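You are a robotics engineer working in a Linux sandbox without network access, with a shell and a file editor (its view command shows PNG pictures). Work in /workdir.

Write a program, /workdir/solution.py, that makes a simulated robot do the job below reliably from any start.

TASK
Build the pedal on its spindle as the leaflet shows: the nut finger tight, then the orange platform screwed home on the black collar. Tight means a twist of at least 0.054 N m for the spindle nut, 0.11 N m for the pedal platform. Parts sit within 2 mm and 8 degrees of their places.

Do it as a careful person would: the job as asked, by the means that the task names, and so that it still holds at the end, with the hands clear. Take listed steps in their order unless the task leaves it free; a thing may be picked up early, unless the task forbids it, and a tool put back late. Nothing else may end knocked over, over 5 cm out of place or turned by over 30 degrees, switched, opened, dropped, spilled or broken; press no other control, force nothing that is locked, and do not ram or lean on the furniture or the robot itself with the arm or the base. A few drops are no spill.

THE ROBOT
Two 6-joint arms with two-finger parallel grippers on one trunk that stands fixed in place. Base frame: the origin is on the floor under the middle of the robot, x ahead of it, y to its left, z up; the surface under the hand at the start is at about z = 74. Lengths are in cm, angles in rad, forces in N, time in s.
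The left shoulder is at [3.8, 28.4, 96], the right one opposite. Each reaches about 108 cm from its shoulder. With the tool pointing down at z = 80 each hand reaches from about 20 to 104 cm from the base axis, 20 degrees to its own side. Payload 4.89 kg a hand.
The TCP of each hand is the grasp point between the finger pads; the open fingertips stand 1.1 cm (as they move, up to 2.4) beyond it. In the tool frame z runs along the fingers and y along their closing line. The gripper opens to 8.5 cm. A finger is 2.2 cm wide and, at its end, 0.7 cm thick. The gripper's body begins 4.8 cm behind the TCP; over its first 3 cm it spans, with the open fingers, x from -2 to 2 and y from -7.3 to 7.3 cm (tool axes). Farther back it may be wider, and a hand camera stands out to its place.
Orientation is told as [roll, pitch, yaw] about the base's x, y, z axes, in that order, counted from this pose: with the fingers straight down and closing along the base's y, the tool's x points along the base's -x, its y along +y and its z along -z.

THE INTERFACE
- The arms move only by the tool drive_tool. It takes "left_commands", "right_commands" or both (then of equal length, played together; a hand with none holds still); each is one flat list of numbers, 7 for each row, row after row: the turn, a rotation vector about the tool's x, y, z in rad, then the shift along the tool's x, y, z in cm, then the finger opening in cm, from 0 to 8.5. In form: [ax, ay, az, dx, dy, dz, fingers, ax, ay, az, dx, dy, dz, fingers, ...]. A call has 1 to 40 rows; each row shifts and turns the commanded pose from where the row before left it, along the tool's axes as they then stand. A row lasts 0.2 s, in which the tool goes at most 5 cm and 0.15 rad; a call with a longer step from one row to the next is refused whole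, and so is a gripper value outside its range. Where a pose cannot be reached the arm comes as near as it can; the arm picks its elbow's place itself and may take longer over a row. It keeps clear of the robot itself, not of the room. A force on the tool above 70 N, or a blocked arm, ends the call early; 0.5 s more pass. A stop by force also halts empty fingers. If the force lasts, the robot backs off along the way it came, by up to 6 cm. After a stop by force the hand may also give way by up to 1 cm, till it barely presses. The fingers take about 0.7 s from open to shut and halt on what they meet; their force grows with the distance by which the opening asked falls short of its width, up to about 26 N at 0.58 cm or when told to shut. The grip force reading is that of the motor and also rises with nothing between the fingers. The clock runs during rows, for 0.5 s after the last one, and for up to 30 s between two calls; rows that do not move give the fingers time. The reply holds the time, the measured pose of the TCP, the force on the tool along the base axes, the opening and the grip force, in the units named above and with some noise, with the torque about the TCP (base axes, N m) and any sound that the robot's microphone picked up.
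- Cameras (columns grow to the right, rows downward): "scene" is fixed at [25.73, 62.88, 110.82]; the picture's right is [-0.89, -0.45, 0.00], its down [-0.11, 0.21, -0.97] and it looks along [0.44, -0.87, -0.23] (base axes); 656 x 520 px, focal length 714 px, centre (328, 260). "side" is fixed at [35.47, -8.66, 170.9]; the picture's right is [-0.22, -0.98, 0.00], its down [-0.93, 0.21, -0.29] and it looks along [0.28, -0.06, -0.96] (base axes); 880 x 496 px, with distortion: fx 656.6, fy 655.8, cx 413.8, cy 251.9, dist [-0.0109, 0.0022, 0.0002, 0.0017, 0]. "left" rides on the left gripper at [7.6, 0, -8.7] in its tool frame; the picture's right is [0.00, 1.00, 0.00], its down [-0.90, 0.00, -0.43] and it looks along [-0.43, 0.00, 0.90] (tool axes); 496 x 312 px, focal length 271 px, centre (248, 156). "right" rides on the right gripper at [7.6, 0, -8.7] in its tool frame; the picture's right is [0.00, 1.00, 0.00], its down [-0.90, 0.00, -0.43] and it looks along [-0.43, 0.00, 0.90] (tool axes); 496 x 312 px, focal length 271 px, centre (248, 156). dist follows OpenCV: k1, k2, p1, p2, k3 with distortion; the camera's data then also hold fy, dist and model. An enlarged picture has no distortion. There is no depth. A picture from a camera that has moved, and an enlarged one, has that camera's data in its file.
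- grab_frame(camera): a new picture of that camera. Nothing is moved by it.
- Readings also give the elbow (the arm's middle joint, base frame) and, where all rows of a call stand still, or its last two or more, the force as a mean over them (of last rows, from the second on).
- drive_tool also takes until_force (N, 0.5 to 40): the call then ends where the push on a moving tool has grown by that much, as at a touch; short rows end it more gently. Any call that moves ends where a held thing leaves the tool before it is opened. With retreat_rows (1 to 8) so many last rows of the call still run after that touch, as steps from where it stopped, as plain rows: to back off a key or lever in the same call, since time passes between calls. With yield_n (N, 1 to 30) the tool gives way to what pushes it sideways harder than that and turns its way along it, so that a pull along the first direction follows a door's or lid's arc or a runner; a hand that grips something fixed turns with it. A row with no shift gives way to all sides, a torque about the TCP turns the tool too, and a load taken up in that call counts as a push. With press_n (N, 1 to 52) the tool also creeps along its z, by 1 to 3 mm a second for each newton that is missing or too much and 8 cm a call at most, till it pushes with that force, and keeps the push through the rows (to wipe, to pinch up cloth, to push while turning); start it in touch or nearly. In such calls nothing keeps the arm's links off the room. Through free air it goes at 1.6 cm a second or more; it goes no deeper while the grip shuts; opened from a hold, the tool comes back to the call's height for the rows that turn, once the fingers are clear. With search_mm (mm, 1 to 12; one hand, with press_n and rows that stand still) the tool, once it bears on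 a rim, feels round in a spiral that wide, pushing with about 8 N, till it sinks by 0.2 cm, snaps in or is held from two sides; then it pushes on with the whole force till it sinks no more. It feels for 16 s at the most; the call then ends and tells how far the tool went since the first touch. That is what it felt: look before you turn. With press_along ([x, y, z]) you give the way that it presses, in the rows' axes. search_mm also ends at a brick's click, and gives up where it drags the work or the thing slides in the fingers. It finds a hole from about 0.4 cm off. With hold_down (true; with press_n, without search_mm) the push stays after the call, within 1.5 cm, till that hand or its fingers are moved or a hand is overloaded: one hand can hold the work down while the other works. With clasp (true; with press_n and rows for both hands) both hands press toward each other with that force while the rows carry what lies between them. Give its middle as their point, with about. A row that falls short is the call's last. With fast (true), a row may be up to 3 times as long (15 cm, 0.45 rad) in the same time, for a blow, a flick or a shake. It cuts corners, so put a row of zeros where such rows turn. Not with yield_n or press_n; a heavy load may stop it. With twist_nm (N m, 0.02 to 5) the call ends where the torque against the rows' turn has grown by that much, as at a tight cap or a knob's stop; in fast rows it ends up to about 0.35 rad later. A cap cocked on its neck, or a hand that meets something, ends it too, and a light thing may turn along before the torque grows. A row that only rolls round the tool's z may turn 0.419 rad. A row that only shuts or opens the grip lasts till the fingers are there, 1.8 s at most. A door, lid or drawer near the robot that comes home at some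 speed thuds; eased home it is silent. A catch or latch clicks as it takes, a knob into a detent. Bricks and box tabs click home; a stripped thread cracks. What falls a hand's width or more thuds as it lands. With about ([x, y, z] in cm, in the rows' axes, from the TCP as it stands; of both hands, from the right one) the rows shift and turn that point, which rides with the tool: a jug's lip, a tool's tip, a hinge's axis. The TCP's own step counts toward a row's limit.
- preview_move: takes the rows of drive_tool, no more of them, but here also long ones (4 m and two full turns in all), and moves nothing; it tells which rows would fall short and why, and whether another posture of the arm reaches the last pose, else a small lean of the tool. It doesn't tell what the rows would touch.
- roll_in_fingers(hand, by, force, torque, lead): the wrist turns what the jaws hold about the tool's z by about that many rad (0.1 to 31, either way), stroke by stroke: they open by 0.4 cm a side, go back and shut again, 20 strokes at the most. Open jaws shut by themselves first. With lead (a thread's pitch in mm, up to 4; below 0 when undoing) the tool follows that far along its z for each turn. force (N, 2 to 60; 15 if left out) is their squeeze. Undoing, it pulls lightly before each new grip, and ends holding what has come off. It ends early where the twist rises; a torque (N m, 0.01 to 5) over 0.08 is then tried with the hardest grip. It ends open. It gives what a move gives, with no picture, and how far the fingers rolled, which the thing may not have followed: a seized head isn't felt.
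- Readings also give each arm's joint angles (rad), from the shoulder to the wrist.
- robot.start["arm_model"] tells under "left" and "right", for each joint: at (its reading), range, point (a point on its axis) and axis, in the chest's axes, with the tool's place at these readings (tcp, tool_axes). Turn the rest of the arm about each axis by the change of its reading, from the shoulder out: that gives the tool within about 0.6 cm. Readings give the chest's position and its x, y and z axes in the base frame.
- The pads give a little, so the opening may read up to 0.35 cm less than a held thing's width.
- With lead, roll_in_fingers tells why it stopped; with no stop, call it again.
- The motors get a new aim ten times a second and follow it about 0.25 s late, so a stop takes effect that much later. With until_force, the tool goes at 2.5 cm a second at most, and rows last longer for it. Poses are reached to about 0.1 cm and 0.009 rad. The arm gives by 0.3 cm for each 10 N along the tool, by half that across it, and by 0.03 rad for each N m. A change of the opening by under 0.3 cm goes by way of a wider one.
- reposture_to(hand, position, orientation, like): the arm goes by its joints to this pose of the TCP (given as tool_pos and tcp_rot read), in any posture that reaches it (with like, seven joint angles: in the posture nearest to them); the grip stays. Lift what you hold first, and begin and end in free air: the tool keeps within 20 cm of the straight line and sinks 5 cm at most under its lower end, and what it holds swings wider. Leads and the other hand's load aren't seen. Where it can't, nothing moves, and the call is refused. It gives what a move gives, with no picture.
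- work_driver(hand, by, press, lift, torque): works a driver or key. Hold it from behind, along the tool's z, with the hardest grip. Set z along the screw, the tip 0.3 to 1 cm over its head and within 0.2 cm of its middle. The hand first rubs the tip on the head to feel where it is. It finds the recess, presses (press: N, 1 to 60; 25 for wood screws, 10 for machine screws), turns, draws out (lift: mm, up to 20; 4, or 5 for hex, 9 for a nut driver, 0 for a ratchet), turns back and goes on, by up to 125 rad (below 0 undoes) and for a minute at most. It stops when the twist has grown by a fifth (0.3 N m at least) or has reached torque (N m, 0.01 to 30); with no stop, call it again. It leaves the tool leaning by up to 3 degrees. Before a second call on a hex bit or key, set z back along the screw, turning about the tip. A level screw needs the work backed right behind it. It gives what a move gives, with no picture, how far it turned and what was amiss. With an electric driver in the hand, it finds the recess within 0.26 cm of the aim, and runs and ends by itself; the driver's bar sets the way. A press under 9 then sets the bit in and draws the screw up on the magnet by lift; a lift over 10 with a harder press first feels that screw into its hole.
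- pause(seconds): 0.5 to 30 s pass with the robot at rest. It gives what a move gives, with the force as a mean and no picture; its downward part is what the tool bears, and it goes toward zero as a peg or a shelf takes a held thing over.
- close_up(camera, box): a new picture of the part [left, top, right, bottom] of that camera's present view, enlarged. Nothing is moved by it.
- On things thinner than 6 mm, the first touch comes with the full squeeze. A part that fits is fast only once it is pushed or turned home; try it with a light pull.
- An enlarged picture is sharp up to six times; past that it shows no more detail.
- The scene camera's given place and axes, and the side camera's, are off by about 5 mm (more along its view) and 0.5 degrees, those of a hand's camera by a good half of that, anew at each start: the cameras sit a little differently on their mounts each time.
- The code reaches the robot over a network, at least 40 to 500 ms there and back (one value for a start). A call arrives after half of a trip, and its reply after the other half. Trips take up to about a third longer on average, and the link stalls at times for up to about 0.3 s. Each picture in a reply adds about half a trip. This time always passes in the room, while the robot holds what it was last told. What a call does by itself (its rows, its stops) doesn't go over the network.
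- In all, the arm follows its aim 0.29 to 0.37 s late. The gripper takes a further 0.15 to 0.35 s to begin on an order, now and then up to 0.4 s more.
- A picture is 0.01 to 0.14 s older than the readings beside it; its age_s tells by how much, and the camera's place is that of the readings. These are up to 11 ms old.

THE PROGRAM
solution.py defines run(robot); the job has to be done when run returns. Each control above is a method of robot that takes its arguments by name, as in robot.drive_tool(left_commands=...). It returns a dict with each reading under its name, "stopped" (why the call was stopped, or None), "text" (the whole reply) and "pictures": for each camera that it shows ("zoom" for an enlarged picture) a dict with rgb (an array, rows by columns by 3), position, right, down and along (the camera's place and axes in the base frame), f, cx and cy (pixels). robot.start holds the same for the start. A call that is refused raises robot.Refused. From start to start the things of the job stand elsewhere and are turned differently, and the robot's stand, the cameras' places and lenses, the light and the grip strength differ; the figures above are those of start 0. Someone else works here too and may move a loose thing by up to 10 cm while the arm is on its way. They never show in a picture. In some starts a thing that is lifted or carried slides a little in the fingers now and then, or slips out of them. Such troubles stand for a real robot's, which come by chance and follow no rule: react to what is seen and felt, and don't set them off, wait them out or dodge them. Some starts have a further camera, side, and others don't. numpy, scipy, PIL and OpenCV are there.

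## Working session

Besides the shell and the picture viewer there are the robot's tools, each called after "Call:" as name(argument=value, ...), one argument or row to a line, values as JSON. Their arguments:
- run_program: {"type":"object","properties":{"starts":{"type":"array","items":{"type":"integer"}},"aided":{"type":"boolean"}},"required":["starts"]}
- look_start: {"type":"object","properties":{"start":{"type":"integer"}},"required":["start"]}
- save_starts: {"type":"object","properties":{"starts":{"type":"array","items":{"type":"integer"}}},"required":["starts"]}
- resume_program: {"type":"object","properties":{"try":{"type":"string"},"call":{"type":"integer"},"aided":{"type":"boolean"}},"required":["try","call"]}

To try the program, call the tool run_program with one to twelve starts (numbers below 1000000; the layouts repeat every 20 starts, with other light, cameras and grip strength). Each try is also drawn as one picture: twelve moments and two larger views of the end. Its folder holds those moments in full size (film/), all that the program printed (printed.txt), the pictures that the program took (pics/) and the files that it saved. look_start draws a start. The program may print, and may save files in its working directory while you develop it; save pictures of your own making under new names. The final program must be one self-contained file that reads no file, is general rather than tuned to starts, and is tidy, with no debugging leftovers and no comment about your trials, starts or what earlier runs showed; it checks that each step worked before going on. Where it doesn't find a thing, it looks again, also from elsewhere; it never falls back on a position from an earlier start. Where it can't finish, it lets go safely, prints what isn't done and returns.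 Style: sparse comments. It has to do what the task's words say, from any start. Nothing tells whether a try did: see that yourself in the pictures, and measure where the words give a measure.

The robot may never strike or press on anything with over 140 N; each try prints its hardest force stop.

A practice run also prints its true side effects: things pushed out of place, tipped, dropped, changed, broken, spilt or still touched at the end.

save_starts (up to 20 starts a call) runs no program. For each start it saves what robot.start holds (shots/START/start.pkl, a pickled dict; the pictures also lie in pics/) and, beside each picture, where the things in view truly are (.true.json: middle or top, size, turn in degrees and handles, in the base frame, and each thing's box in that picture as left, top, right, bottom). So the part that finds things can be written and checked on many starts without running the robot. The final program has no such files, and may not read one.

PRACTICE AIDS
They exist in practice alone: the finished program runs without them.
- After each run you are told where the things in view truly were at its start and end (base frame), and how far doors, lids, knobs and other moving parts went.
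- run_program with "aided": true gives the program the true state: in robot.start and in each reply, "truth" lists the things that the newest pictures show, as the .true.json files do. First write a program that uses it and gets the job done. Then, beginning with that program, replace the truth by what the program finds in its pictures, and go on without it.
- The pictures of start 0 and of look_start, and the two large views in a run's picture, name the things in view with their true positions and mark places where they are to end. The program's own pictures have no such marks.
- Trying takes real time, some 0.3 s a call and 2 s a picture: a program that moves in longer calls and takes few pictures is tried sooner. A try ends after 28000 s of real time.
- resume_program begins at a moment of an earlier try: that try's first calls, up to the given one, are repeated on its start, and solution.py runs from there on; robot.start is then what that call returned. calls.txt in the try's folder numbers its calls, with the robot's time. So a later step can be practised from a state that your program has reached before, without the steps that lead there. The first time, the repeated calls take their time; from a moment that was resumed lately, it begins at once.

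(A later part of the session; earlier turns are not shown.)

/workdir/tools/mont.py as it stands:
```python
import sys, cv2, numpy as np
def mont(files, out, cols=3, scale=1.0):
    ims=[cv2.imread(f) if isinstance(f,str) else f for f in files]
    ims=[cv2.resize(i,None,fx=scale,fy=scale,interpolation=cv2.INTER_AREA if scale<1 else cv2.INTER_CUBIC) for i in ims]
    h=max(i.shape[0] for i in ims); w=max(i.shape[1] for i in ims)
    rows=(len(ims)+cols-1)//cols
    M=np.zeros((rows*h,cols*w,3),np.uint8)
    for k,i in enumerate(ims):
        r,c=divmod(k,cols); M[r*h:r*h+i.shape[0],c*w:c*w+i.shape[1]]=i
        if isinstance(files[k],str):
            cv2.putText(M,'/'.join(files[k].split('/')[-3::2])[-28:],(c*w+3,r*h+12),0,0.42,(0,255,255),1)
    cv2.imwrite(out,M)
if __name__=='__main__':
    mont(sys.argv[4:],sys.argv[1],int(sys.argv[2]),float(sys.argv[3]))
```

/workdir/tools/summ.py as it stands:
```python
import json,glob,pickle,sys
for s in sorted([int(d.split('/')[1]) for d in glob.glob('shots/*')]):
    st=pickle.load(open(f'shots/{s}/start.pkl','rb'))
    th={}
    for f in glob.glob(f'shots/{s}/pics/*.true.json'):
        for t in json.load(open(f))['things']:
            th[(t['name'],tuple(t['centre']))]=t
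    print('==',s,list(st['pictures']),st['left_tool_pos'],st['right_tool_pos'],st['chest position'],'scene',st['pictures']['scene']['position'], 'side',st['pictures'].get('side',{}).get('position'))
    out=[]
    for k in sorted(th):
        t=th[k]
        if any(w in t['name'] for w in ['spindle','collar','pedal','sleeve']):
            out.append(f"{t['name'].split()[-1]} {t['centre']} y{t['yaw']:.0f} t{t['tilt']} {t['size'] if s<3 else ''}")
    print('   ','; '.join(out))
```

```bash
cd /workdir; python3 tools/summ.py | tail -40 | cut -c1-420
```

```text
== 20 ['scene', 'right', 'left', 'side'] [54.13, 14.58, 113.11] [57.54, -26.96, 107.04] [0.0, -0.0, 96.0] scene [ 12.95  44.59 124.68] side [ 26.19   8.07 201.59]
    sleeve [68.2, 4.0, 77.1] y-90 t0 ; collar [72.9, 1.5, 76.9] y-95 t0 ; bearing [66.9, 1.0, 75.0] y-82 t0 ; bearing [73.0, 5.1, 75.0] y-80 t0 ; platform [72.7, -29.0, 81.0] y-90 t0 ; nut [64.7, -29.1, 75.1] y-90 t0 ; seal [63.2, 6.5, 76.2] y-90 t0 
== 21 ['scene', 'right', 'left', 'side'] [59.47, 34.99, 115.43] [64.28, -24.98, 107.0] [0.01, -0.0, 95.99] scene [ 19.68 -63.95 122.74] side [ 26.96  -2.8  172.47]
    sleeve [63.2, 14.0, 77.1] y-90 t0 ; collar [68.0, 11.5, 76.9] y-91 t0 ; bearing [59.5, 12.1, 75.0] y-84 t0 ; bearing [66.9, 15.8, 75.0] y-85 t0 ; platform [67.7, -19.0, 81.0] y-90 t0 ; nut [60.6, -20.1, 75.1] y-69 t0 ; seal [58.2, 16.5, 76.2] y-90 t0 
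== 22 ['scene', 'right', 'left', 'side'] [54.43, 13.47, 105.34] [56.49, -36.81, 109.37] [0.0, -0.0, 95.98] scene [ 26.29  61.03 117.51] side [ 27.6  -10.61 172.21]
    sleeve [63.2, 4.0, 77.1] y-90 t0 ; collar [68.0, 1.5, 76.9] y-90 t0 ; bearing [59.4, 2.3, 75.0] y-90 t0 ; bearing [68.0, 6.5, 76.2] y-87 t0 ; platform [67.7, -29.0, 81.0] y-90 t0 ; nut [60.6, -25.6, 75.1] y-66 t0 ; seal [58.2, 6.5, 76.2] y-90 t0 
== 23 ['scene', 'right', 'left', 'side'] [51.29, 29.94, 115.24] [52.96, -18.33, 114.89] [0.01, -0.0, 95.99] scene [ 23.09 -69.88 115.5 ] side [ 29.41   9.72 173.59]
    sleeve [63.2, 14.0, 77.1] y-90 t0 ; collar [68.0, 11.5, 76.9] y-90 t0 ; bearing [59.5, 12.0, 75.0] y-87 t0 ; bearing [62.4, 16.9, 75.0] y-92 t0 ; platform [67.7, -19.0, 81.0] y-90 t0 ; nut [62.8, -18.1, 75.1] y-75 t0 ; seal [58.2, 16.5, 76.2] y-90 t0 
== 24 ['scene', 'right', 'left', 'side'] [63.69, 28.33, 108.1] [54.16, -14.47, 106.54] [0.02, 0.01, 96.0] scene [ 15.75  66.45 109.43] side [ 48.87  15.06 170.63]
    sleeve [63.2, 14.0, 77.1] y-90 t0 ; collar [68.0, 11.5, 76.9] y-90 t0 ; bearing [59.5, 11.6, 75.0] y-80 t0 ; bearing [68.0, 16.5, 76.2] y-90 t0 ; platform [67.7, -19.0, 81.0] y-90 t0 ; nut [62.7, -16.8, 75.1] y-98 t0 ; seal [58.2, 16.5, 76.2] y-90 t0 
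== 25 ['scene', 'right', 'left', 'side'] [52.76, 30.4, 105.99] [57.61, -20.87, 107.77] [0.01, -0.01, 96.0] scene [ 15.44  67.62 117.54] side [ 25.02  10.65 166.83]
    sleeve [63.2, 19.0, 77.1] y-90 t0 ; collar [68.0, 16.5, 76.9] y-90 t0 ; bearing [58.8, 17.9, 75.0] y-94 t0 ; bearing [68.0, 21.5, 76.2] y-90 t0 ; platform [67.7, -14.0, 81.0] y-90 t0 ; nut [58.7, -11.9, 75.1] y-102 t0 ; seal [58.2, 21.5, 76.2] y-90 t0 
== 26 ['scene', 'right', 'left', 'side'] [54.45, 25.91, 115.35] [54.17, -14.41, 113.35] [0.01, -0.01, 96.01] scene [  5.59  60.29 119.92] side [ 39.1   11.14 174.51]
    sleeve [63.2, 14.0, 77.1] y-90 t0 ; collar [68.0, 11.5, 76.9] y-90 t0 ; bearing [57.4, 12.8, 75.0] y-91 t0 ; bearing [66.6, 16.0, 75.0] y-89 t0 ; platform [67.7, -19.0, 81.0] y-90 t0 ; nut [59.7, -20.4, 75.1] y-99 t0 ; seal [58.2, 16.5, 76.2] y-90 t0 
== 27 ['scene', 'right', 'left', 'side'] [51.3, 22.62, 104.73] [52.54, -28.7, 114.03] [0.01, -0.0, 95.99] scene [ 17.89 -70.35 106.89] side [ 24.22  -0.8  167.1 ]
    sleeve [63.2, 9.0, 77.1] y-90 t0 ; collar [68.0, 6.5, 76.9] y-90 t0 ; bearing [58.2, 6.5, 76.2] y-90 t0 ; bearing [68.1, 10.4, 75.0] y-88 t0 ; platform [67.7, -24.0, 81.0] y-90 t0 ; nut [61.9, -24.8, 75.1] y-82 t0 ; seal [58.2, 11.5, 76.2] y-90 t0 
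== 28 ['scene', 'right', 'left', 'side'] [63.93, 34.37, 113.38] [55.12, -10.03, 108.66] [0.0, -0.01, 96.0] scene [ 13.2   72.7  115.89] side [ 21.52  10.09 167.96]
    sleeve [63.2, 19.0, 77.1] y-90 t0 ; collar [68.0, 16.5, 76.9] y-90 t0 ; bearing [58.8, 17.6, 75.0] y-93 t0 ; bearing [66.2, 21.1, 75.0] y-77 t0 ; platform [67.7, -14.0, 81.0] y-90 t0 ; nut [60.2, -12.4, 75.1] y-102 t0 ; seal [58.2, 21.5, 76.2] y-90 t0 
== 29 ['scene', 'right', 'left', 'side'] [53.48, 16.78, 114.62] [64.79, -34.45, 108.04] [0.0, -0.01, 96.0] scene [ 11.21  50.77 121.75] side [ 27.43  -9.45 168.88]
    sleeve [63.2, 4.0, 77.1] y-90 t0 ; collar [68.0, 1.5, 76.9] y-90 t0 ; bearing [59.3, 2.4, 75.0] y-96 t0 ; bearing [67.3, 5.6, 75.0] y-89 t0 ; platform [67.7, -29.0, 81.0] y-90 t0 ; nut [59.3, -27.4, 75.1] y-69 t0 ; seal [58.2, 6.5, 76.2] y-90 t0 
== 30 ['scene', 'right', 'left', 'side'] [58.74, 33.2, 113.93] [62.83, -26.2, 106.75] [0.01, 0.0, 95.98] scene [ 15.89  73.69 116.69] side [ 34.68  15.71 175.36]
    sleeve [63.2, 14.0, 77.1] y-90 t0 ; collar [68.0, 11.5, 76.9] y-90 t0 ; bearing [58.8, 12.8, 75.0] y-92 t0 ; bearing [68.1, 15.3, 75.0] y-81 t0 ; platform [67.7, -19.0, 81.0] y-90 t0 ; nut [60.4, -18.1, 75.1] y-92 t0 ; seal [58.2, 16.5, 76.2] y-90 t0 
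== 31 ['scene', 'right', 'left', 'side'] [51.09, 23.01, 113.12] [52.69, -19.01, 111.9] [0.0, 0.01, 95.99] scene [ 20.61  60.19 121.42] side [ 39.97  -3.26 171.83]
    sleeve [68.2, 9.0, 77.1] y-90 t0 ; collar [71.6, 12.7, 75.9] y-175 t90 ; bearing [63.1, 8.0, 75.0] y-90 t0 ; bearing [68.4, 6.1, 75.0] y-99 t0 ; platform [72.7, -24.0, 81.0] y-90 t0 ; nut [67.7, -26.7, 75.1] y-97 t0 ; seal [63.2, 11.5, 76.2] y-90 t0 
== 32 ['scene', 'right', 'left', 'side'] [66.58, 43.69, 105.15] [59.3, -19.2, 110.76] [0.01, -0.01, 96.01] scene [ 31.63  86.96 114.  ] side [ 41.06 -10.19 172.79]
    sleeve [73.2, 19.0, 77.1] y-90 t0 ; collar [78.0, 16.5, 76.9] y-90 t0 ; bearing [72.1, 21.8, 75.0] y-86 t0 ; bearing [76.3, 21.5, 75.0] y-84 t0 ; platform [77.7, -14.0, 81.0] y-90 t0 ; nut [72.7, -12.9, 75.1] y-81 t0 ; seal [68.2, 21.5, 76.2] y-90 t0 
== 33 ['scene', 'right', 'left', 'side'] [50.08, 25.18, 112.83] [53.31, -17.3, 108.92] [-0.01, -0.0, 95.99] scene [ 22.88 -73.41 116.76] side [ 25.31   3.28 172.79]
    sleeve [63.2, 14.0, 77.1] y-90 t0 ; collar [68.0, 11.5, 76.9] y-90 t0 ; bearing [58.2, 11.5, 76.2] y-90 t0 ; bearing [63.9, 17.0, 75.0] y-85 t0 ; platform [67.7, -19.0, 81.0] y-90 t0 ; nut [59.9, -20.9, 75.1] y-91 t0 ; seal [58.2, 16.5, 76.2] y-90 t0 
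== 34 ['scene', 'right', 'left', 'side'] [50.8, 23.68, 115.56] [53.19, -17.71, 112.18] [0.01, 0.01, 96.01] scene [  0.97  53.82 124.61] side [ 62.71  15.04 175.08]
    sleeve [63.2, 14.0, 77.1] y-90 t0 ; collar [68.0, 11.5, 76.9] y-90 t0 ; bearing [58.2, 11.5, 76.2] y-90 t0 ; bearing [68.2, 15.2, 75.4] y-166 t90 ; platform [67.7, -19.0, 81.0] y-90 t0 ; nut [62.4, -20.6, 75.1] y-108 t0 ; seal [58.2, 16.5, 76.2] y-90 t0 
== 35 ['scene', 'right', 'left', 'side'] [58.28, 36.57, 113.77] [53.62, -16.3, 107.05] [-0.0, 0.0, 95.99] scene [  3.34  71.73 111.1 ] side [ 35.31  17.05 177.35]
    sleeve [63.2, 14.0, 77.1] y-90 t0 ; collar [69.5, 15.7, 75.7] y60 t180 ; bearing [58.2, 12.7, 75.0] y-84 t0 ; bearing [68.0, 16.6, 76.2] y-92 t0 ; platform [67.7, -19.0, 81.0] y-90 t0 ; nut [61.5, -20.9, 75.1] y-98 t0 ; seal [58.2, 16.5, 76.2] y-90 t0 
== 36 ['scene', 'right', 'left', 'side'] [54.29, 29.59, 106.23] [53.3, -17.33, 105.52] [-0.01, -0.0, 96.0] scene [  8.78 -56.49 122.74] side [ 61.93  18.95 173.95]
    sleeve [63.2, 14.0, 77.1] y-90 t0 ; collar [68.0, 11.5, 76.9] y-90 t0 ; bearing [58.2, 11.5, 76.2] y-90 t0 ; bearing [67.2, 15.7, 75.0] y-85 t0 ; platform [67.7, -19.0, 81.0] y-90 t0 ; nut [63.6, -19.5, 75.1] y-90 t0 ; seal [58.2, 16.5, 76.2] y-90 t0 
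== 37 ['scene', 'right', 'left', 'side'] [57.66, 46.31, 114.06] [55.81, -5.39, 105.84] [0.02, -0.0, 96.0] scene [ 18.57  88.34 111.42] side [ 29.94  20.4  174.59]
    sleeve [68.2, 24.0, 77.1] y-90 t0 ; collar [73.0, 21.5, 76.9] y-90 t0 ; bearing [63.2, 23.0, 75.0] y-104 t0 ; bearing [71.5, 25.3, 75.0] y-94 t0 ; platform [72.7, -9.0, 81.0] y-90 t0 ; nut [66.3, -6.6, 75.1] y-68 t0 ; seal [63.2, 26.5, 76.2] y-90 t0 
== 38 ['scene', 'right', 'left', 'side'] [51.34, 22.44, 114.58] [52.84, -18.69, 107.02] [-0.02, 0.0, 96.0] scene [ 29.5   66.93 119.22] side [ 27.39   7.66 166.13]
    sleeve [63.2, 14.0, 77.1] y-90 t0 ; collar [68.0, 11.5, 76.9] y-90 t0 ; bearing [58.4, 12.9, 75.0] y-87 t0 ; bearing [67.1, 16.0, 75.5] y-65 t58 ; platform [67.7, -19.0, 81.0] y-90 t0 ; nut [64.1, -14.9, 75.1] y-86 t0 ; seal [58.2, 16.5, 76.2] y-90 t0 
== 39 ['scene', 'right', 'left', 'side'] [49.76, 25.81, 115.4] [55.13, -10.2, 106.26] [-0.01, -0.0, 95.99] scene [ 26.08 -65.04 114.51] side [ 67.57  12.52 171.38]
    sleeve [63.2, 19.0, 77.1] y-90 t0 ; collar [68.0, 16.5, 76.9] y-90 t0 ; bearing [58.2, 16.5, 76.2] y-90 t0 ; bearing [66.7, 20.7, 75.0] y-93 t0 ; platform [67.7, -14.0, 81.0] y-90 t0 ; nut [61.1, -14.5, 75.1] y-84 t0 ; seal [58.2, 21.5, 76.2] y-90 t0 
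```

```bash
cd /workdir; cat > base.py <<'EOF'
import numpy as np, pickle, time
from scipy.spatial.transform import Rotation as Rot
R0=np.diag([-1.,1,-1])
def rot(v): return Rot.from_rotvec(v).as_matrix()
def down(yaw=0.,pitch=0.): return rot([0,0,yaw])@rot([0,pitch,0])@R0
class Bot:
    def __init__(s,robot):
        s.robot=robot; s.r=robot.start; s.gap={h:min(8.5,s.r[h+'_finger_gap']) for h in('left','right')}; s.log=[]
    def pose(s,h):
        return np.array(s.r[h+'_tool_pos']), Rot.from_euler('xyz',s.r[h+'_tcp_rot']).as_matrix()@R0
    def rows(s,h,p,R,step=4.,turn=.14,frm=None):
        p0,Ra=frm or s.pose(h)
        R=Ra if R is None else R
        w=Rot.from_matrix(Ra.T@R).as_rotvec(); d=np.array(p)-p0
        n=max(1,int(np.ceil(max(np.linalg.norm(d)/step,np.linalg.norm(w)/turn))))
        return [[*(w/n),*((Ra@rot(w*i/n)).T@d/n),s.gap[h]] for i in range(n)]
    def drive(s,h,rows,**k):
        for i in range(0,len(rows),40):
            s.r=s.robot.drive_tool(**{h+'_commands':[float(x) for r in rows[i:i+40] for x in r]},**k)
            if s.r['stopped']: break
        return s.r
    def go(s,h,p,R=None,gap=None,step=4.,**k):
        if gap is not None: s.gap[h]=gap
        r=s.drive(h,s.rows(h,p,R,step),**k)
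        q,Q=s.pose(h)
        print('go',h,np.round(p,2),'err',np.round(q-p,2),None if R is None else np.round(Rot.from_matrix(Q@R.T).as_rotvec(),4),'F',r[h+'_contact_force'],'T',r[h+'_wrist_torque'],'gap',r[h+'_finger_gap'],r[h+'_grip_force'],r['stopped'],'t',r['clock'],list(r.get('pictures',{})))
        return r
    def grip(s,h,gap):
        s.gap[h]=gap; r=s.drive(h,[[0]*6+[gap]])
        print('grip',h,gap,r[h+'_finger_gap'],r[h+'_grip_force'],'F',r[h+'_contact_force'],r[h+'_tool_pos'],'t',r['clock'],r['stopped']); return r
    def shot(s,cam,box=None,tag=''):
        r=s.robot.close_up(camera=cam,box=[int(x) for x in box]) if box is not None else s.robot.grab_frame(camera=cam)
        p=dict(r['pictures']['zoom' if box is not None else cam]); p['cam']=cam; p['tag']=tag; p['truth']=r.get('truth')
        p['read']={k:v for k,v in s.r.items() if k not in('pictures','text','truth','arm_model')}
        s.log.append(p); return p
    def save(s): pickle.dump(s.log,open('log.pkl','wb'))
EOF
cat > solution.py <<'EOF'
import sys,os; sys.path.insert(0,'/workdir')
from base import *
def run(robot):
    print(os.getcwd()); t0=time.time()
    b=Bot(robot)
    b.go('right',[55,-45,110],down(0))
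    r=b.go('left',[66,4,100],down(0)); print(r['text']); print(time.time()-t0)
    for p,yaw,pit in [([68,4,95],0,0),([68,4,88],0,0),([68,4,88],1.0,0),([68,4,88],-1.0,0),([66,4,90],0,.4),([68,-12,97],0,0),([68,-12,92],0,0),([68,-12,92],1.2,0),([68,-12,92],-1.2,0),([62,-12,92],0,-.5)]:
        b.go('left',np.array(p,float),down(yaw,pit))
        b.go('left',np.array(p,float),down(yaw,pit))
        b.shot('left')
        b.shot('left',[165,100,330,204])
        print(time.time()-t0)
    b.go('left',[60,10,100],down(0))
    for g in [6,4,3,2,1.3,1,0]:
        b.grip('left',g); b.shot('left',[124,156,372,312])
    r=robot.grab_frame(camera='left'); print(r['text'],list(r))
    r=robot.pause(seconds=1); print(r['text'],list(r))
    r=robot.preview_move(left_commands=[0,0,0,0,0,10,0]); print(r['text'],list(r))
    b.save()
EOF
```

```text
(no output)
```

Call:
run_program(
  starts=[0],
  aided=true,
)

```text
start 0: the program ran to its end; ended at 51 s after 60 calls; force stops 0; side effects: none; picture: runs/004_start0/film.png
truly, at the start (base frame, cm): spindle seal middle [63.2, 6.5, 76.2], turned -90.0 degrees; lock collar middle [72.9, 1.5, 76.9], turned -95.0 degrees; pedal bearing middle [66.9, 1.0, 75.0], turned -82.0 degrees; pedal bearing middle [73.0, 5.2, 75.0], turned -80.0 degrees; bearing sleeve middle [68.2, 4.0, 77.1], turned -90.0 degrees; spindle nut middle [64.7, -29.0, 75.1], turned -90.0 degrees; pedal platform middle [72.7, -29.0, 81.0], turned -90.0 degrees; yellow plug middle [57.7, -48.6, 74.6], turned 0.0 degrees; red plug middle [64.1, -48.6, 74.6], turned 0.0 degrees; white plug middle [60.9, -55.0, 74.6], turned 0.0 degrees; blue plug middle [67.3, -55.0, 74.6], turned 0.0 degrees
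truly, at the end (base frame, cm): spindle seal middle [63.2, 6.5, 76.2], turned -90.0 degrees; lock collar middle [72.9, 1.5, 76.9], turned -95.0 degrees; pedal bearing middle [66.9, 1.0, 75.0], turned -82.0 degrees; pedal bearing middle [73.0, 5.2, 75.0], turned -80.0 degrees; bearing sleeve middle [68.2, 4.0, 77.1], turned -90.0 degrees; spindle nut middle [64.7, -29.0, 75.1], turned -90.0 degrees; pedal platform middle [72.7, -29.0, 81.0], turned -90.0 degrees; yellow plug middle [57.7, -48.6, 74.6], turned 0.0 degrees; red plug middle [64.1, -48.6, 74.6], turned 0.0 degrees; white plug middle [60.9, -55.0, 74.6], turned 0.0 degrees; blue plug middle [67.3, -55.0, 74.6], turned 0.0 degrees; leaflet middle [90.6, -10.6, 87.3], turned -84.0 degrees
.55 0.0 None t 32.3 []
go left [ 68. -12.  92.] err [ 0.01 -0.07 -0.03] [-0.0039  0.0017 -0.001 ] F [0.5, -0.1, 0.3] T [0.0, -0.01, 0.02] gap 8.55 0.1 None t 33.2 []
34.49265241622925
go left [ 62. -12.  92.] err [-0.06  0.07 -0.07] [ 0.0018 -0.002  -0.002 ] F [0.2, -0.1, 0.3] T [0.0, -0.02, 0.02] gap 8.55 0.1 None t 36.1 []
go left [ 62. -12.  92.] err [ 0.07  0.02 -0.09] [ 0.0018 -0.002  -0.002 ] F [0.1, -0.8, -1.0] T [-0.03, 0.0, -0.03] gap 8.55 0.0 None t 37.0 []
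39.781708002090454
go left [ 60  10 100] err [-0.3  -0.08 -0.07] [-0.009 -0.     0.002] F [1.1, 0.1, -0.1] T [0.01, 0.02, -0.05] gap 8.55 0.0 None t 39.1 []
grip left 6 6.03 0.0 F [-0.4, -0.1, -0.2] [59.73, 9.91, 99.92] t 40.4 None
grip left 4 4.04 0.1 F [0.0, -0.7, 0.0] [59.73, 9.91, 99.93] t 41.7 None
grip left 3 3.04 0.1 F [0.5, -0.8, 0.4] [59.73, 9.91, 99.93] t 43.1 None
grip left 2 2.03 0.0 F [0.4, 0.5, -0.4] [59.73, 9.91, 99.93] t 44.5 None
grip left 1.3 1.33 0.1 F [-0.4, -0.7, -0.1] [59.73, 9.91, 99.93] t 45.7 None
grip left 1 1.02 0.0 F [-0.3, 0.4, -0.3] [59.73, 9.91, 99.93] t 47.3 None
grip left 0 0.03 19.8 F [0.1, -0.6, -0.1] [59.73, 9.91, 99.93] t 48.7 None
taken ['stopped', 'text', 'taken', 'truth', 'pictures']
clock: 50.7
left_tool_pos: [59.73, 9.91, 99.93]
left_tcp_rot: [0.0, 0.006, 0.002]
left_contact_force: [0.8, -0.6, -0.5]
left_mean force: [0.11, 0.08, 0.06]
left_wrist_torque: [0.02, 0.03, 0.02]
left_finger_gap: 0.03
left_grip_force: 20.3
left_joint angles: [0.321, 0.333, 0.0, 1.548, 1.876, 1.569, 0.323]
left_elbow: [18.79, 36.98, 136.08]
right_tool_pos: [55.1, -44.95, 110.08]
right_tcp_rot: [0.0, 0.0, 0.0]
right_contact_force: [0.3, -0.5, 0.0]
right_mean force: [-0.06, -0.23, 0.12]
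right_wrist_torque: [0.01, 0.02, -0.04]
right_finger_gap: 8.53
right_grip_force: 0.1
right_joint angles: [-0.337, -0.038, 0.0, 1.716, 1.677, 1.571, -0.337]
right_elbow: [4.62, -40.91, 138.63]
chest position: [0.02, -0.01, 96.01]
chest axes: [[1.0, 0.0, 0.0], [0.0, 1.0, 0.0], [0.0, 0.0, 1.0]] ['stopped', 'text', 'clock', 'left_tool_pos', 'left_tcp_rot', 'left_contact_force', 'left_mean force', 'left_wrist_torque', 'left_finger_gap', 'left_grip_force', 'left_joint angles', 'left_elbow', 'right_tool_pos', 'right_tcp_rot', 'right_contact_force', 'right_mean force', 'right_wrist_torque', 'right_finger_gap', 'right_grip_force', 'right_joint angles', 'right_elbow', 'chest position', 'chest axes', 'truth', 'pictures']
every row is in reach ['stopped', 'text', 'every row is in reach', 'truth', 'pictures']
```

```bash
cd /workdir; ls runs; d=$(ls -d runs/* | tail -1); ls $d $d/pics | head -30; cat $d/printed.txt
```

```text
002_start0
004_start0
runs/004_start0:
calls.txt
film
film.png
log.pkl
pics
printed.txt
solution.py

runs/004_start0/pics:
000_left.json
000_left.png
000_right.json
000_right.png
000_scene.json
000_scene.png
000_side.json
000_side.png
006_left.json
006_left.png
007_zoom.json
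007_zoom.png
010_left.json
010_left.png
011_zoom.json
011_zoom.png
015_left.json
015_left.png
016_zoom.json
016_zoom.png
/workdir/runs/004_start0
go right [ 55 -45 110] err [0.1  0.06 0.07] [0.002 0.    0.   ] F [0.7, -0.7, 0.1] T [0.04, 0.03, 0.01] gap 8.53 0.1 None t 1.4 []
go left [ 66   4 100] err [-0.06 -0.11 -0.18] [ 0.002  0.002 -0.   ] F [0.2, 0.1, -0.5] T [0.02, -0.06, -0.04] gap 8.55 0.0 None t 3.5 []
clock: 3.5
left_tool_pos: [65.94, 3.89, 99.82]
left_tcp_rot: [0.002, 0.002, 0.0]
left_contact_force: [0.2, 0.1, -0.5]
left_wrist_torque: [0.02, -0.06, -0.04]
left_finger_gap: 8.55
left_grip_force: 0.0
left_joint angles: [0.377, 0.532, 0.0, 1.258, 1.787, 1.573, 0.377]
left_elbow: [25.64, 33.38, 132.47]
right_tool_pos: [55.09, -44.95, 110.09]
right_tcp_rot: [0.0, 0.0, 0.0]
right_contact_force: [-0.7, 0.3, -0.1]
right_wrist_torque: [-0.01, -0.05, -0.03]
right_finger_gap: 8.53
right_grip_force: 0.1
right_joint angles: [-0.335, -0.038, 0.0, 1.716, 1.677, 1.571, -0.337]
right_elbow: [4.62, -40.91, 138.63]
left joints allow a turn about the tool's z of: [3.316, -2.618]
chest position: [0.01, -0.01, 96.01]
chest axes: [[1.0, -0.0001, 0.0001], [0.0001, 1.0, 0.0], [-0.0001, 0.0, 1.0]]
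2.1001508235931396
go left [68.  4. 95.] err [-0.03  0.11  0.08] [0.    0.002 0.   ] F [-0.5, 0.6, -0.7] T [0.0, -0.04, 0.02] gap 8.55 0.0 None t 4.6 []
go left [68.  4. 95.] err [0.03 0.04 0.06] [0. 0. 0.] F [-0.5, -0.1, 1.0] T [-0.05, 0.04, -0.01] gap 8.55 0.1 None t 5.5 []
5.4992382526397705
go left [68.  4. 88.] err [0.03 0.04 0.04] [-0.002 -0.003 -0.   ] F [0.1, 0.4, 0.1] T [-0.01, -0.04, 0.0] gap 8.55 0.0 None t 6.8 []
go left [68.  4. 88.] err [-0.03 -0.03 -0.05] [-0.002 -0.005  0.002] F [-0.7, -0.6, 0.6] T [0.0, -0.01, 0.02] gap 8.55 0.1 None t 7.6 []
8.127567052841187
go left [68.  4. 88.] err [ 0.03 -0.05  0.07] [-0.0001  0.0036 -0.    ] F [-0.4, -0.6, 0.1] T [0.01, -0.03, -0.01] gap 8.55 0.1 None t 10.1 []
go left [68.  4. 88.] err [-0.02  0.03  0.07] [ 0.0005  0.0044 -0.003 ] F [0.3, -0.7, 1.6] T [-0.01, 0.0, -0.01] gap 8.55 0.0 None t 11.0 []
11.919500350952148
go left [68.  4. 88.] err [ 0.1  -0.01  0.  ] [ 0.0011 -0.0017  0.002 ] F [0.8, -0.8, -0.4] T [0.01, 0.02, 0.02] gap 8.55 0.0 None t 14.9 []
go left [68.  4. 88.] err [-0.01 -0.04  0.03] [ 0.0011 -0.0017  0.004 ] F [-0.7, 0.0, 0.1] T [0.02, 0.0, -0.03] gap 8.55 0.0 None t 15.8 []
15.888746976852417
go left [66.  4. 90.] err [-0.03  0.08 -0.01] [-0.0018 -0.002  -0.0042] F [0.2, 0.2, 0.5] T [-0.01, 0.01, -0.01] gap 8.55 0.0 None t 18.3 []
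go left [66.  4. 90.] err [-0.08 -0.04 -0.03] [-0.0028 -0.002  -0.0058] F [0.1, -0.7, 0.4] T [0.01, 0.02, 0.0] gap 8.55 0.1 None t 19.2 []
20.1738600730896
go left [ 68. -12.  97.] err [ 0.53 -0.07  0.1 ] [0.002 0.003 0.003] F [-0.4, -0.1, -1.2] T [0.0, 0.0, 0.01] gap 8.55 0.0 None t 21.1 []
go left [ 68. -12.  97.] err [-0.17  0.11  0.02] [-0.     0.003  0.003] F [0.9, 0.1, 1.1] T [0.01, 0.01, -0.02] gap 8.55 0.2 None t 21.9 []
23.587867736816406
go left [ 68. -12.  92.] err [-0.15 -0.06 -0.08] [-0.     0.003  0.003] F [0.1, 0.6, -0.1] T [0.02, 0.02, 0.0] gap 8.55 0.1 None t 23.3 []
go left [ 68. -12.  92.] err [-0.05 -0.01  0.03] [ 0.005 -0.003 -0.005] F [0.3, -0.5, 0.3] T [0.01, 0.0, -0.01] gap 8.55 0.1 None t 24.1 []
26.48794984817505
go left [ 68. -12.  92.] err [ 0.03  0.05 -0.02] [-0.0014 -0.0037  0.001 ] F [-0.8, 1.0, -0.4] T [0.02, 0.03, 0.01] gap 8.55 0.0 None t 26.9 []
go left [ 68. -12.  92.] err [ 0.02  0.06 -0.03] [-0.0015 -0.0037 -0.001 ] F [-0.6, 0.7, 0.0] T [0.04, -0.02, 0.0] gap 8.55 0.0 None t 27.8 []
29.696335077285767
go left [ 68. -12.  92.] err [-0.02  0.02  0.06] [ 0.0029  0.0065 -0.001 ] F [-0.8, -0.7, -0.3] T [0.0, 0.01, -0.04] gap 8.55 0.0 None t 32.3 []
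go left [ 68. -12.  92.] err [ 0.01 -0.07 -0.03] [-0.0039  0.0017 -0.001 ] F [0.5, -0.1, 0.3] T [0.0, -0.01, 0.02] gap 8.55 0.1 None t 33.2 []
34.49265241622925
go left [ 62. -12.  92.] err [-0.06  0.07 -0.07] [ 0.0018 -0.002  -0.002 ] F [0.2, -0.1, 0.3] T [0.0, -0.02, 0.02] gap 8.55 0.1 None t 36.1 []
go left [ 62. -12.  92.] err [ 0.07  0.02 -0.09] [ 0.0018 -0.002  -0.002 ] F [0.1, -0.8, -1.0] T [-0.03, 0.0, -0.03] gap 8.55 0.0 None t 37.0 []
39.781708002090454
go left [ 60  10 100] err [-0.3  -0.08 -0.07] [-0.009 -0.     0.002] F [1.1, 0.1, -0.1] T [0.01, 0.02, -0.05] gap 8.55 0.0 None t 39.1 []
grip left 6 6.03 0.0 F [-0.4, -0.1, -0.2] [59.73, 9.91, 99.92] t 40.4 None
grip left 4 4.04 0.1 F [0.0, -0.7, 0.0] [59.73, 9.91, 99.93] t 41.7 None
grip left 3 3.04 0.1 F [0.5, -0.8, 0.4] [59.73, 9.91, 99.93] t 43.1 None
grip left 2 2.03 0.0 F [0.4, 0.5, -0.4] [59.73, 9.91, 99.93] t 44.5 None
grip left 1.3 1.33 0.1 F [-0.4, -0.7, -0.1] [59.73, 9.91, 99.93] t 45.7 None
grip left 1 1.02 0.0 F [-0.3, 0.4, -0.3] [59.73, 9.91, 99.93] t 47.3 None
grip left 0 0.03 19.8 F [0.1, -0.6, -0.1] [59.73, 9.91, 99.93] t 48.7 None
taken ['stopped', 'text', 'taken', 'truth', 'pictures']
clock: 50.7
left_tool_pos: [59.73, 9.91, 99.93]
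left_tcp_rot: [0.0, 0.006, 0.002]
left_contact_force: [0.8, -0.6, -0.5]
left_mean force: [0.11, 0.08, 0.06]
left_wrist_torque: [0.02, 0.03, 0.02]
left_finger_gap: 0.03
left_grip_force: 20.3
left_joint angles: [0.321, 0.333, 0.0, 1.548, 1.876, 1.569, 0.323]
left_elbow: [18.79, 36.98, 136.08]
right_tool_pos: [55.1, -44.95, 110.08]
right_tcp_rot: [0.0, 0.0, 0.0]
right_contact_force: [0.3, -0.5, 0.0]
right_mean force: [-0.06, -0.23, 0.12]
right_wrist_torque: [0.01, 0.02, -0.04]
right_finger_gap: 8.53
right_grip_force: 0.1
right_joint angles: [-0.337, -0.038, 0.0, 1.716, 1.677, 1.571, -0.337]
right_elbow: [4.62, -40.91, 138.63]
chest position: [0.02, -0.01, 96.01]
chest axes: [[1.0, 0.0, 0.0], [0.0, 1.0, 0.0], [0.0, 0.0, 1.0]] ['stopped', 'text', 'clock', 'left_tool_pos', 'left_tcp_rot', 'left_contact_force', 'left_mean force', 'left_wrist_torque', 'left_finger_gap', 'left_grip_force', 'left_joint angles', 'left_elbow', 'right_tool_pos', 'right_tcp_rot', 'right_contact_force', 'right_mean force', 'right_wrist_torque', 'right_finger_gap', 'right_grip_force', 'right_joint angles', 'right_elbow', 'chest position', 'chest axes', 'truth', 'pictures']
every row is in reach ['stopped', 'text', 'every row is in reach', 'truth', 'pictures']
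```

```bash
cd /workdir; d=runs/004_start0; python3 tools/mont.py view/a.png 4 1 $(ls $d/pics/*.png | tail -n +5 | head -20); python3 tools/mont.py view/b.png 4 1 $(ls $d/pics/*.png | tail -8); python3 - <<'EOF'
import pickle,numpy as np
from base import *
L=pickle.load(open('runs/004_start0/log.pkl','rb'))
for p in L[:20:2]+L[-3:]:
    r=p['read']; P=np.array(r['left_tool_pos']); R=Rot.from_euler('xyz',r['left_tcp_rot']).as_matrix()@R0
    print(r['left_tcp_rot'],np.round(R.T@(p['position']-P),3),np.round(R.T@p['right'],4),np.round(R.T@p['along'],4),p['f'],p['cx'],p['cy'])
for p in L[1:4:2]: print(p['f'],p['cx'],p['cy'],p['rgb'].shape)
EOF
```

```text
[0.0, 0.0, 0.0] [ 7.74 -0.11 -8.6 ] [ 5.0e-04  1.0e+00 -1.1e-03] [-0.4315  0.0012  0.9021] 271.0 248.0 156.0
[-0.002, -0.005, 0.002] [ 7.727 -0.072 -8.609] [-0.0012  1.     -0.0014] [-4.321e-01  7.000e-04  9.019e-01] 271.0 248.0 156.0
[0.004, 0.002, 0.997] [ 7.745  0.017 -8.585] [1.e-04 1.e+00 1.e-03] [-4.326e-01 -8.000e-04  9.016e-01] 271.0 248.0 156.0
[0.002, 0.0, -0.996] [ 7.593 -0.08  -8.6  ] [ 2.0e-04  1.0e+00 -1.4e-03] [-0.4302  0.0013  0.9027] 271.0 248.0 156.0
[-0.003, 0.398, -0.007] [ 7.703 -0.112 -8.596] [ 2.e-04  1.e+00 -3.e-04] [-4.315e-01  3.000e-04  9.021e-01] 271.0 248.0 156.0
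[0.0, 0.003, 0.003] [ 7.706 -0.077 -8.617] [-1.0e-04  1.0e+00 -1.1e-03] [-4.313e-01  9.000e-04  9.022e-01] 271.0 248.0 156.0
[0.005, -0.003, -0.005] [ 7.724 -0.066 -8.604] [-7.e-04  1.e+00 -5.e-04] [-4.325e-01  2.000e-04  9.016e-01] 271.0 248.0 156.0
[-0.004, 0.0, 1.199] [ 7.749  0.046 -8.62 ] [4.e-04 1.e+00 7.e-04] [-4.314e-01 -5.000e-04  9.022e-01] 271.0 248.0 156.0
[-0.003, -0.003, -1.201] [ 7.61  -0.08  -8.613] [ 0.0012  1.     -0.001 ] [-0.4306  0.0014  0.9025] 271.0 248.0 156.0
[0.002, -0.502, -0.003] [ 7.741 -0.056 -8.675] [-6.e-04  1.e+00 -3.e-04] [-4.317e-01 -1.000e-04  9.020e-01] 271.0 248.0 156.0
[0.0, 0.006, 0.002] [ 7.732 -0.085 -8.614] [ 1.0e-04  1.0e+00 -1.3e-03] [-0.4319  0.0011  0.9019] 542.1 248.0 0.0
[0.0, 0.006, 0.002] [ 7.722 -0.085 -8.614] [ 1.0e-04  1.0e+00 -1.3e-03] [-0.4319  0.0011  0.9019] 542.1 248.0 0.0
[0.0, 0.006, 0.002] [ 7.732 -0.095 -8.614] [ 1.0e-04  1.0e+00 -1.3e-03] [-0.4319  0.0011  0.9019] 542.1 248.0 0.0
813.1 249.5 168.0 (312, 496, 3)
813.1 249.5 168.0 (312, 496, 3)
```

View /workdir/view/a.png

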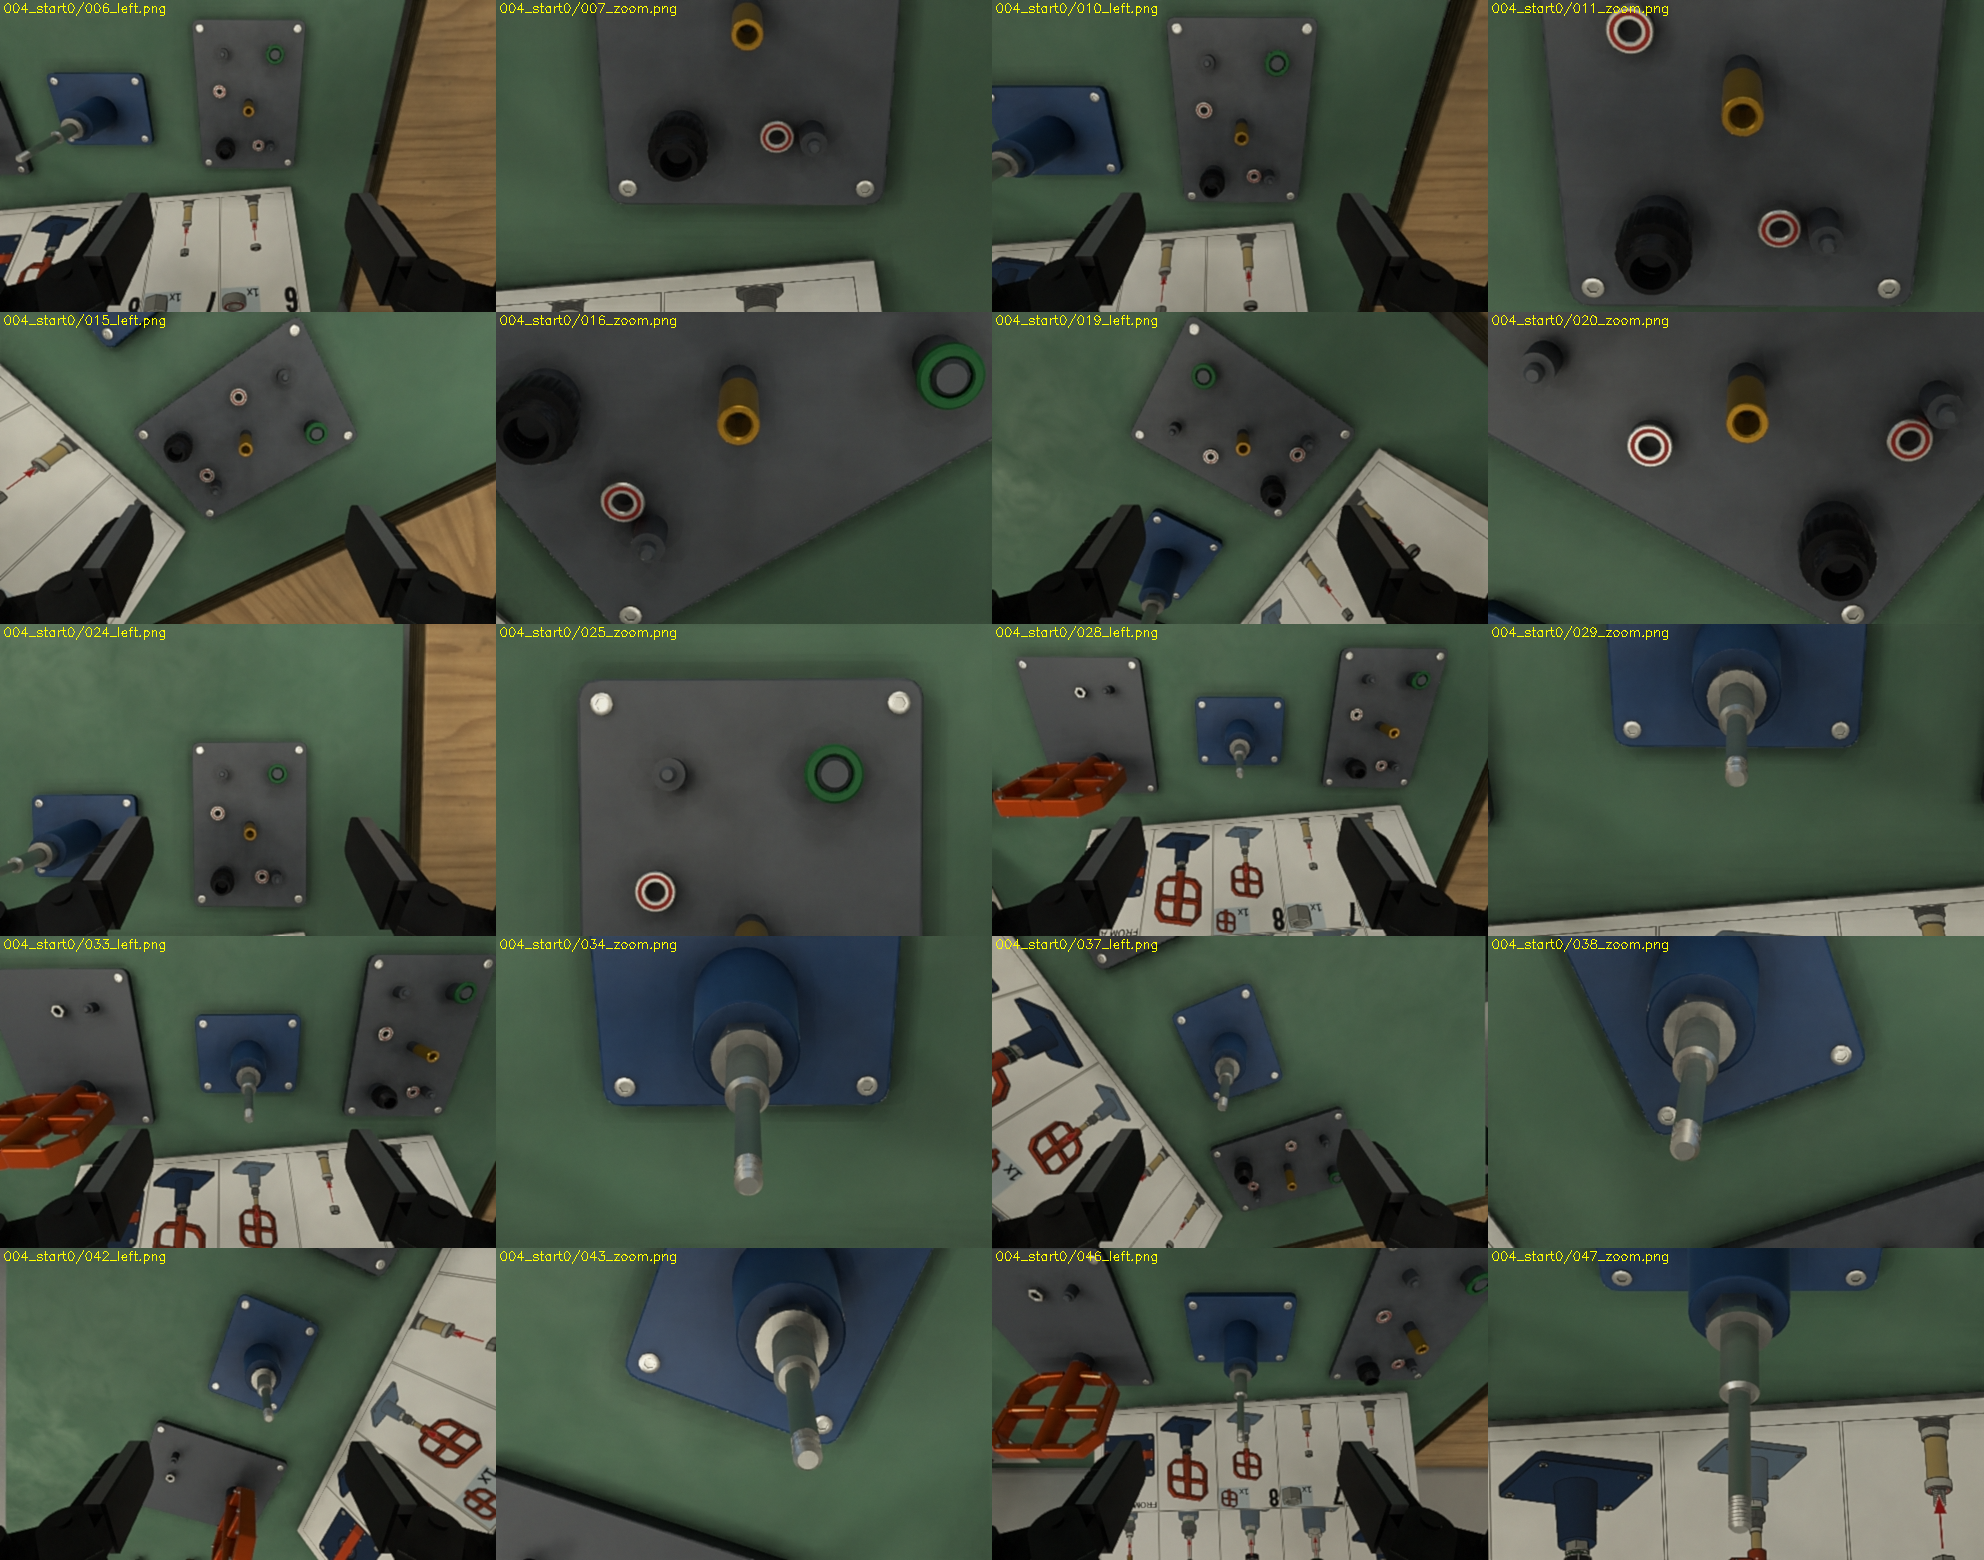

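View /workdir/view/b.png

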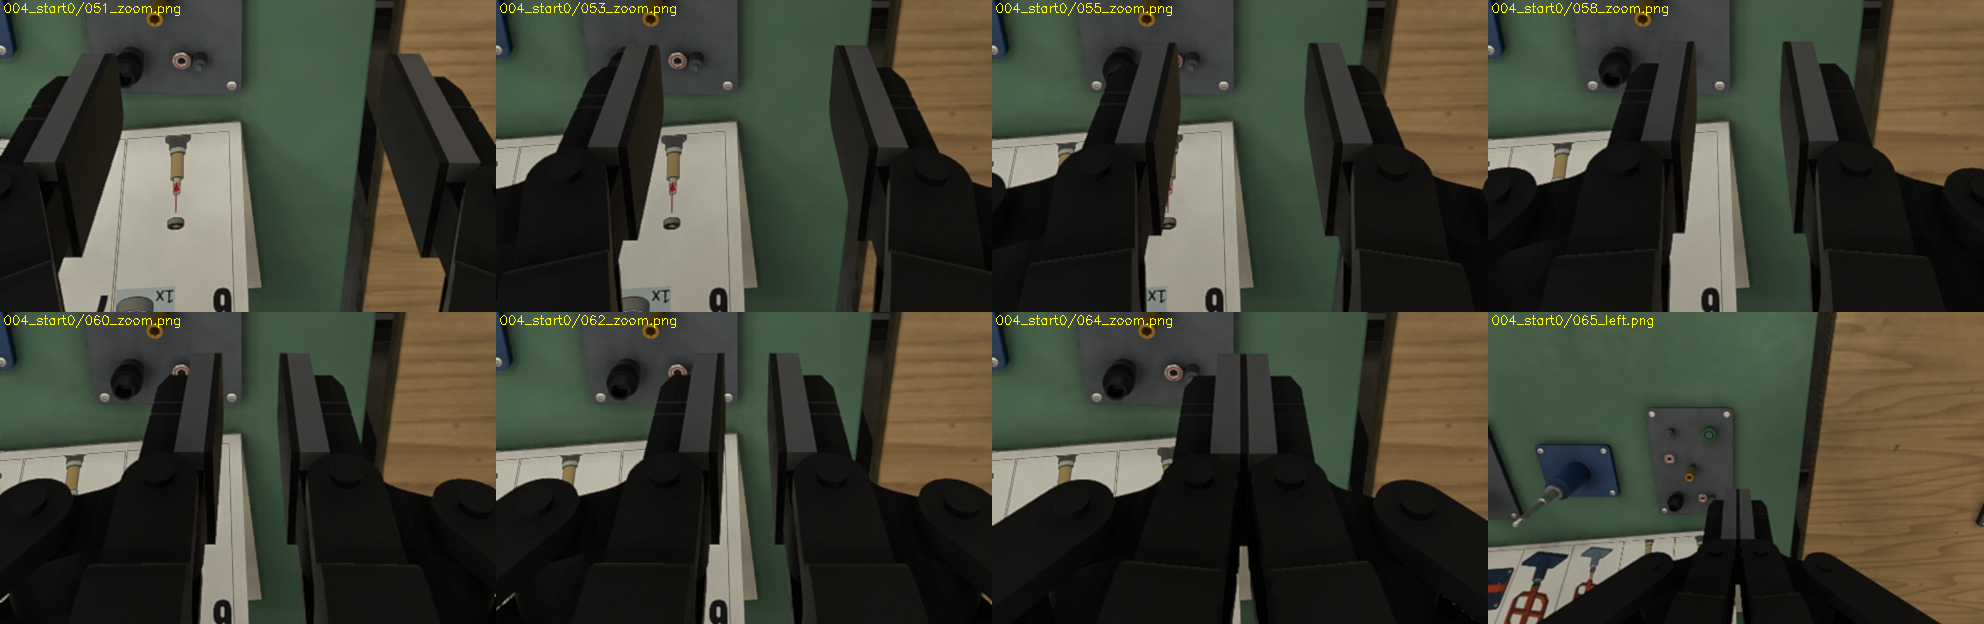

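```bash
cd /workdir; cat > solution.py <<'EOF'
import sys,os; sys.path.insert(0,'/workdir')
from base import *
def run(robot):
    b=Bot(robot)
    b.go('right',[55,-45,110],down(0))
    cmd=[np.array(robot.start['left_tool_pos']),R0.copy()]
    def go(p,R,step=4.,still=0,**k):
        p=np.array(p,float)
        rows=b.rows('left',p,R,step,frm=cmd)+[[0]*6+[b.gap['left']]]*still
        r=b.drive('left',rows,**k); cmd[:]=[p,R]
        q,Q=b.pose('left')
        print(np.round(p,2),'err',np.round(q-p,2),np.round(Rot.from_matrix(Q@R.T).as_rotvec(),4),r['left_joint angles'],r['clock'],r['stopped'])
    for p,yaw,pit in [([68,4,95],0,0),([68,4,88],1.0,0),([66,4,90],0,.4),([68,-12,97],0,0),([68,-12,92],1.2,0),([62,-12,92],0,-.5),([60,10,100],0,0),([68,-12,92],0,0)]:
        go(p,down(yaw,pit)); go(p,down(yaw,pit)); go(p,down(yaw,pit),still=3)
    print('small')
    for ax in range(3):
      for k in [1,2,3,4,5,6,5,4,3,2,1,0]:
        p=np.array([68,-12,92.]); p[ax]+=.03*k; go(p,down())
    print('down')
    for k in range(8): go([68,-12,92-.4*k],down())
    b.save()
EOF
```

```text
(no output)
```

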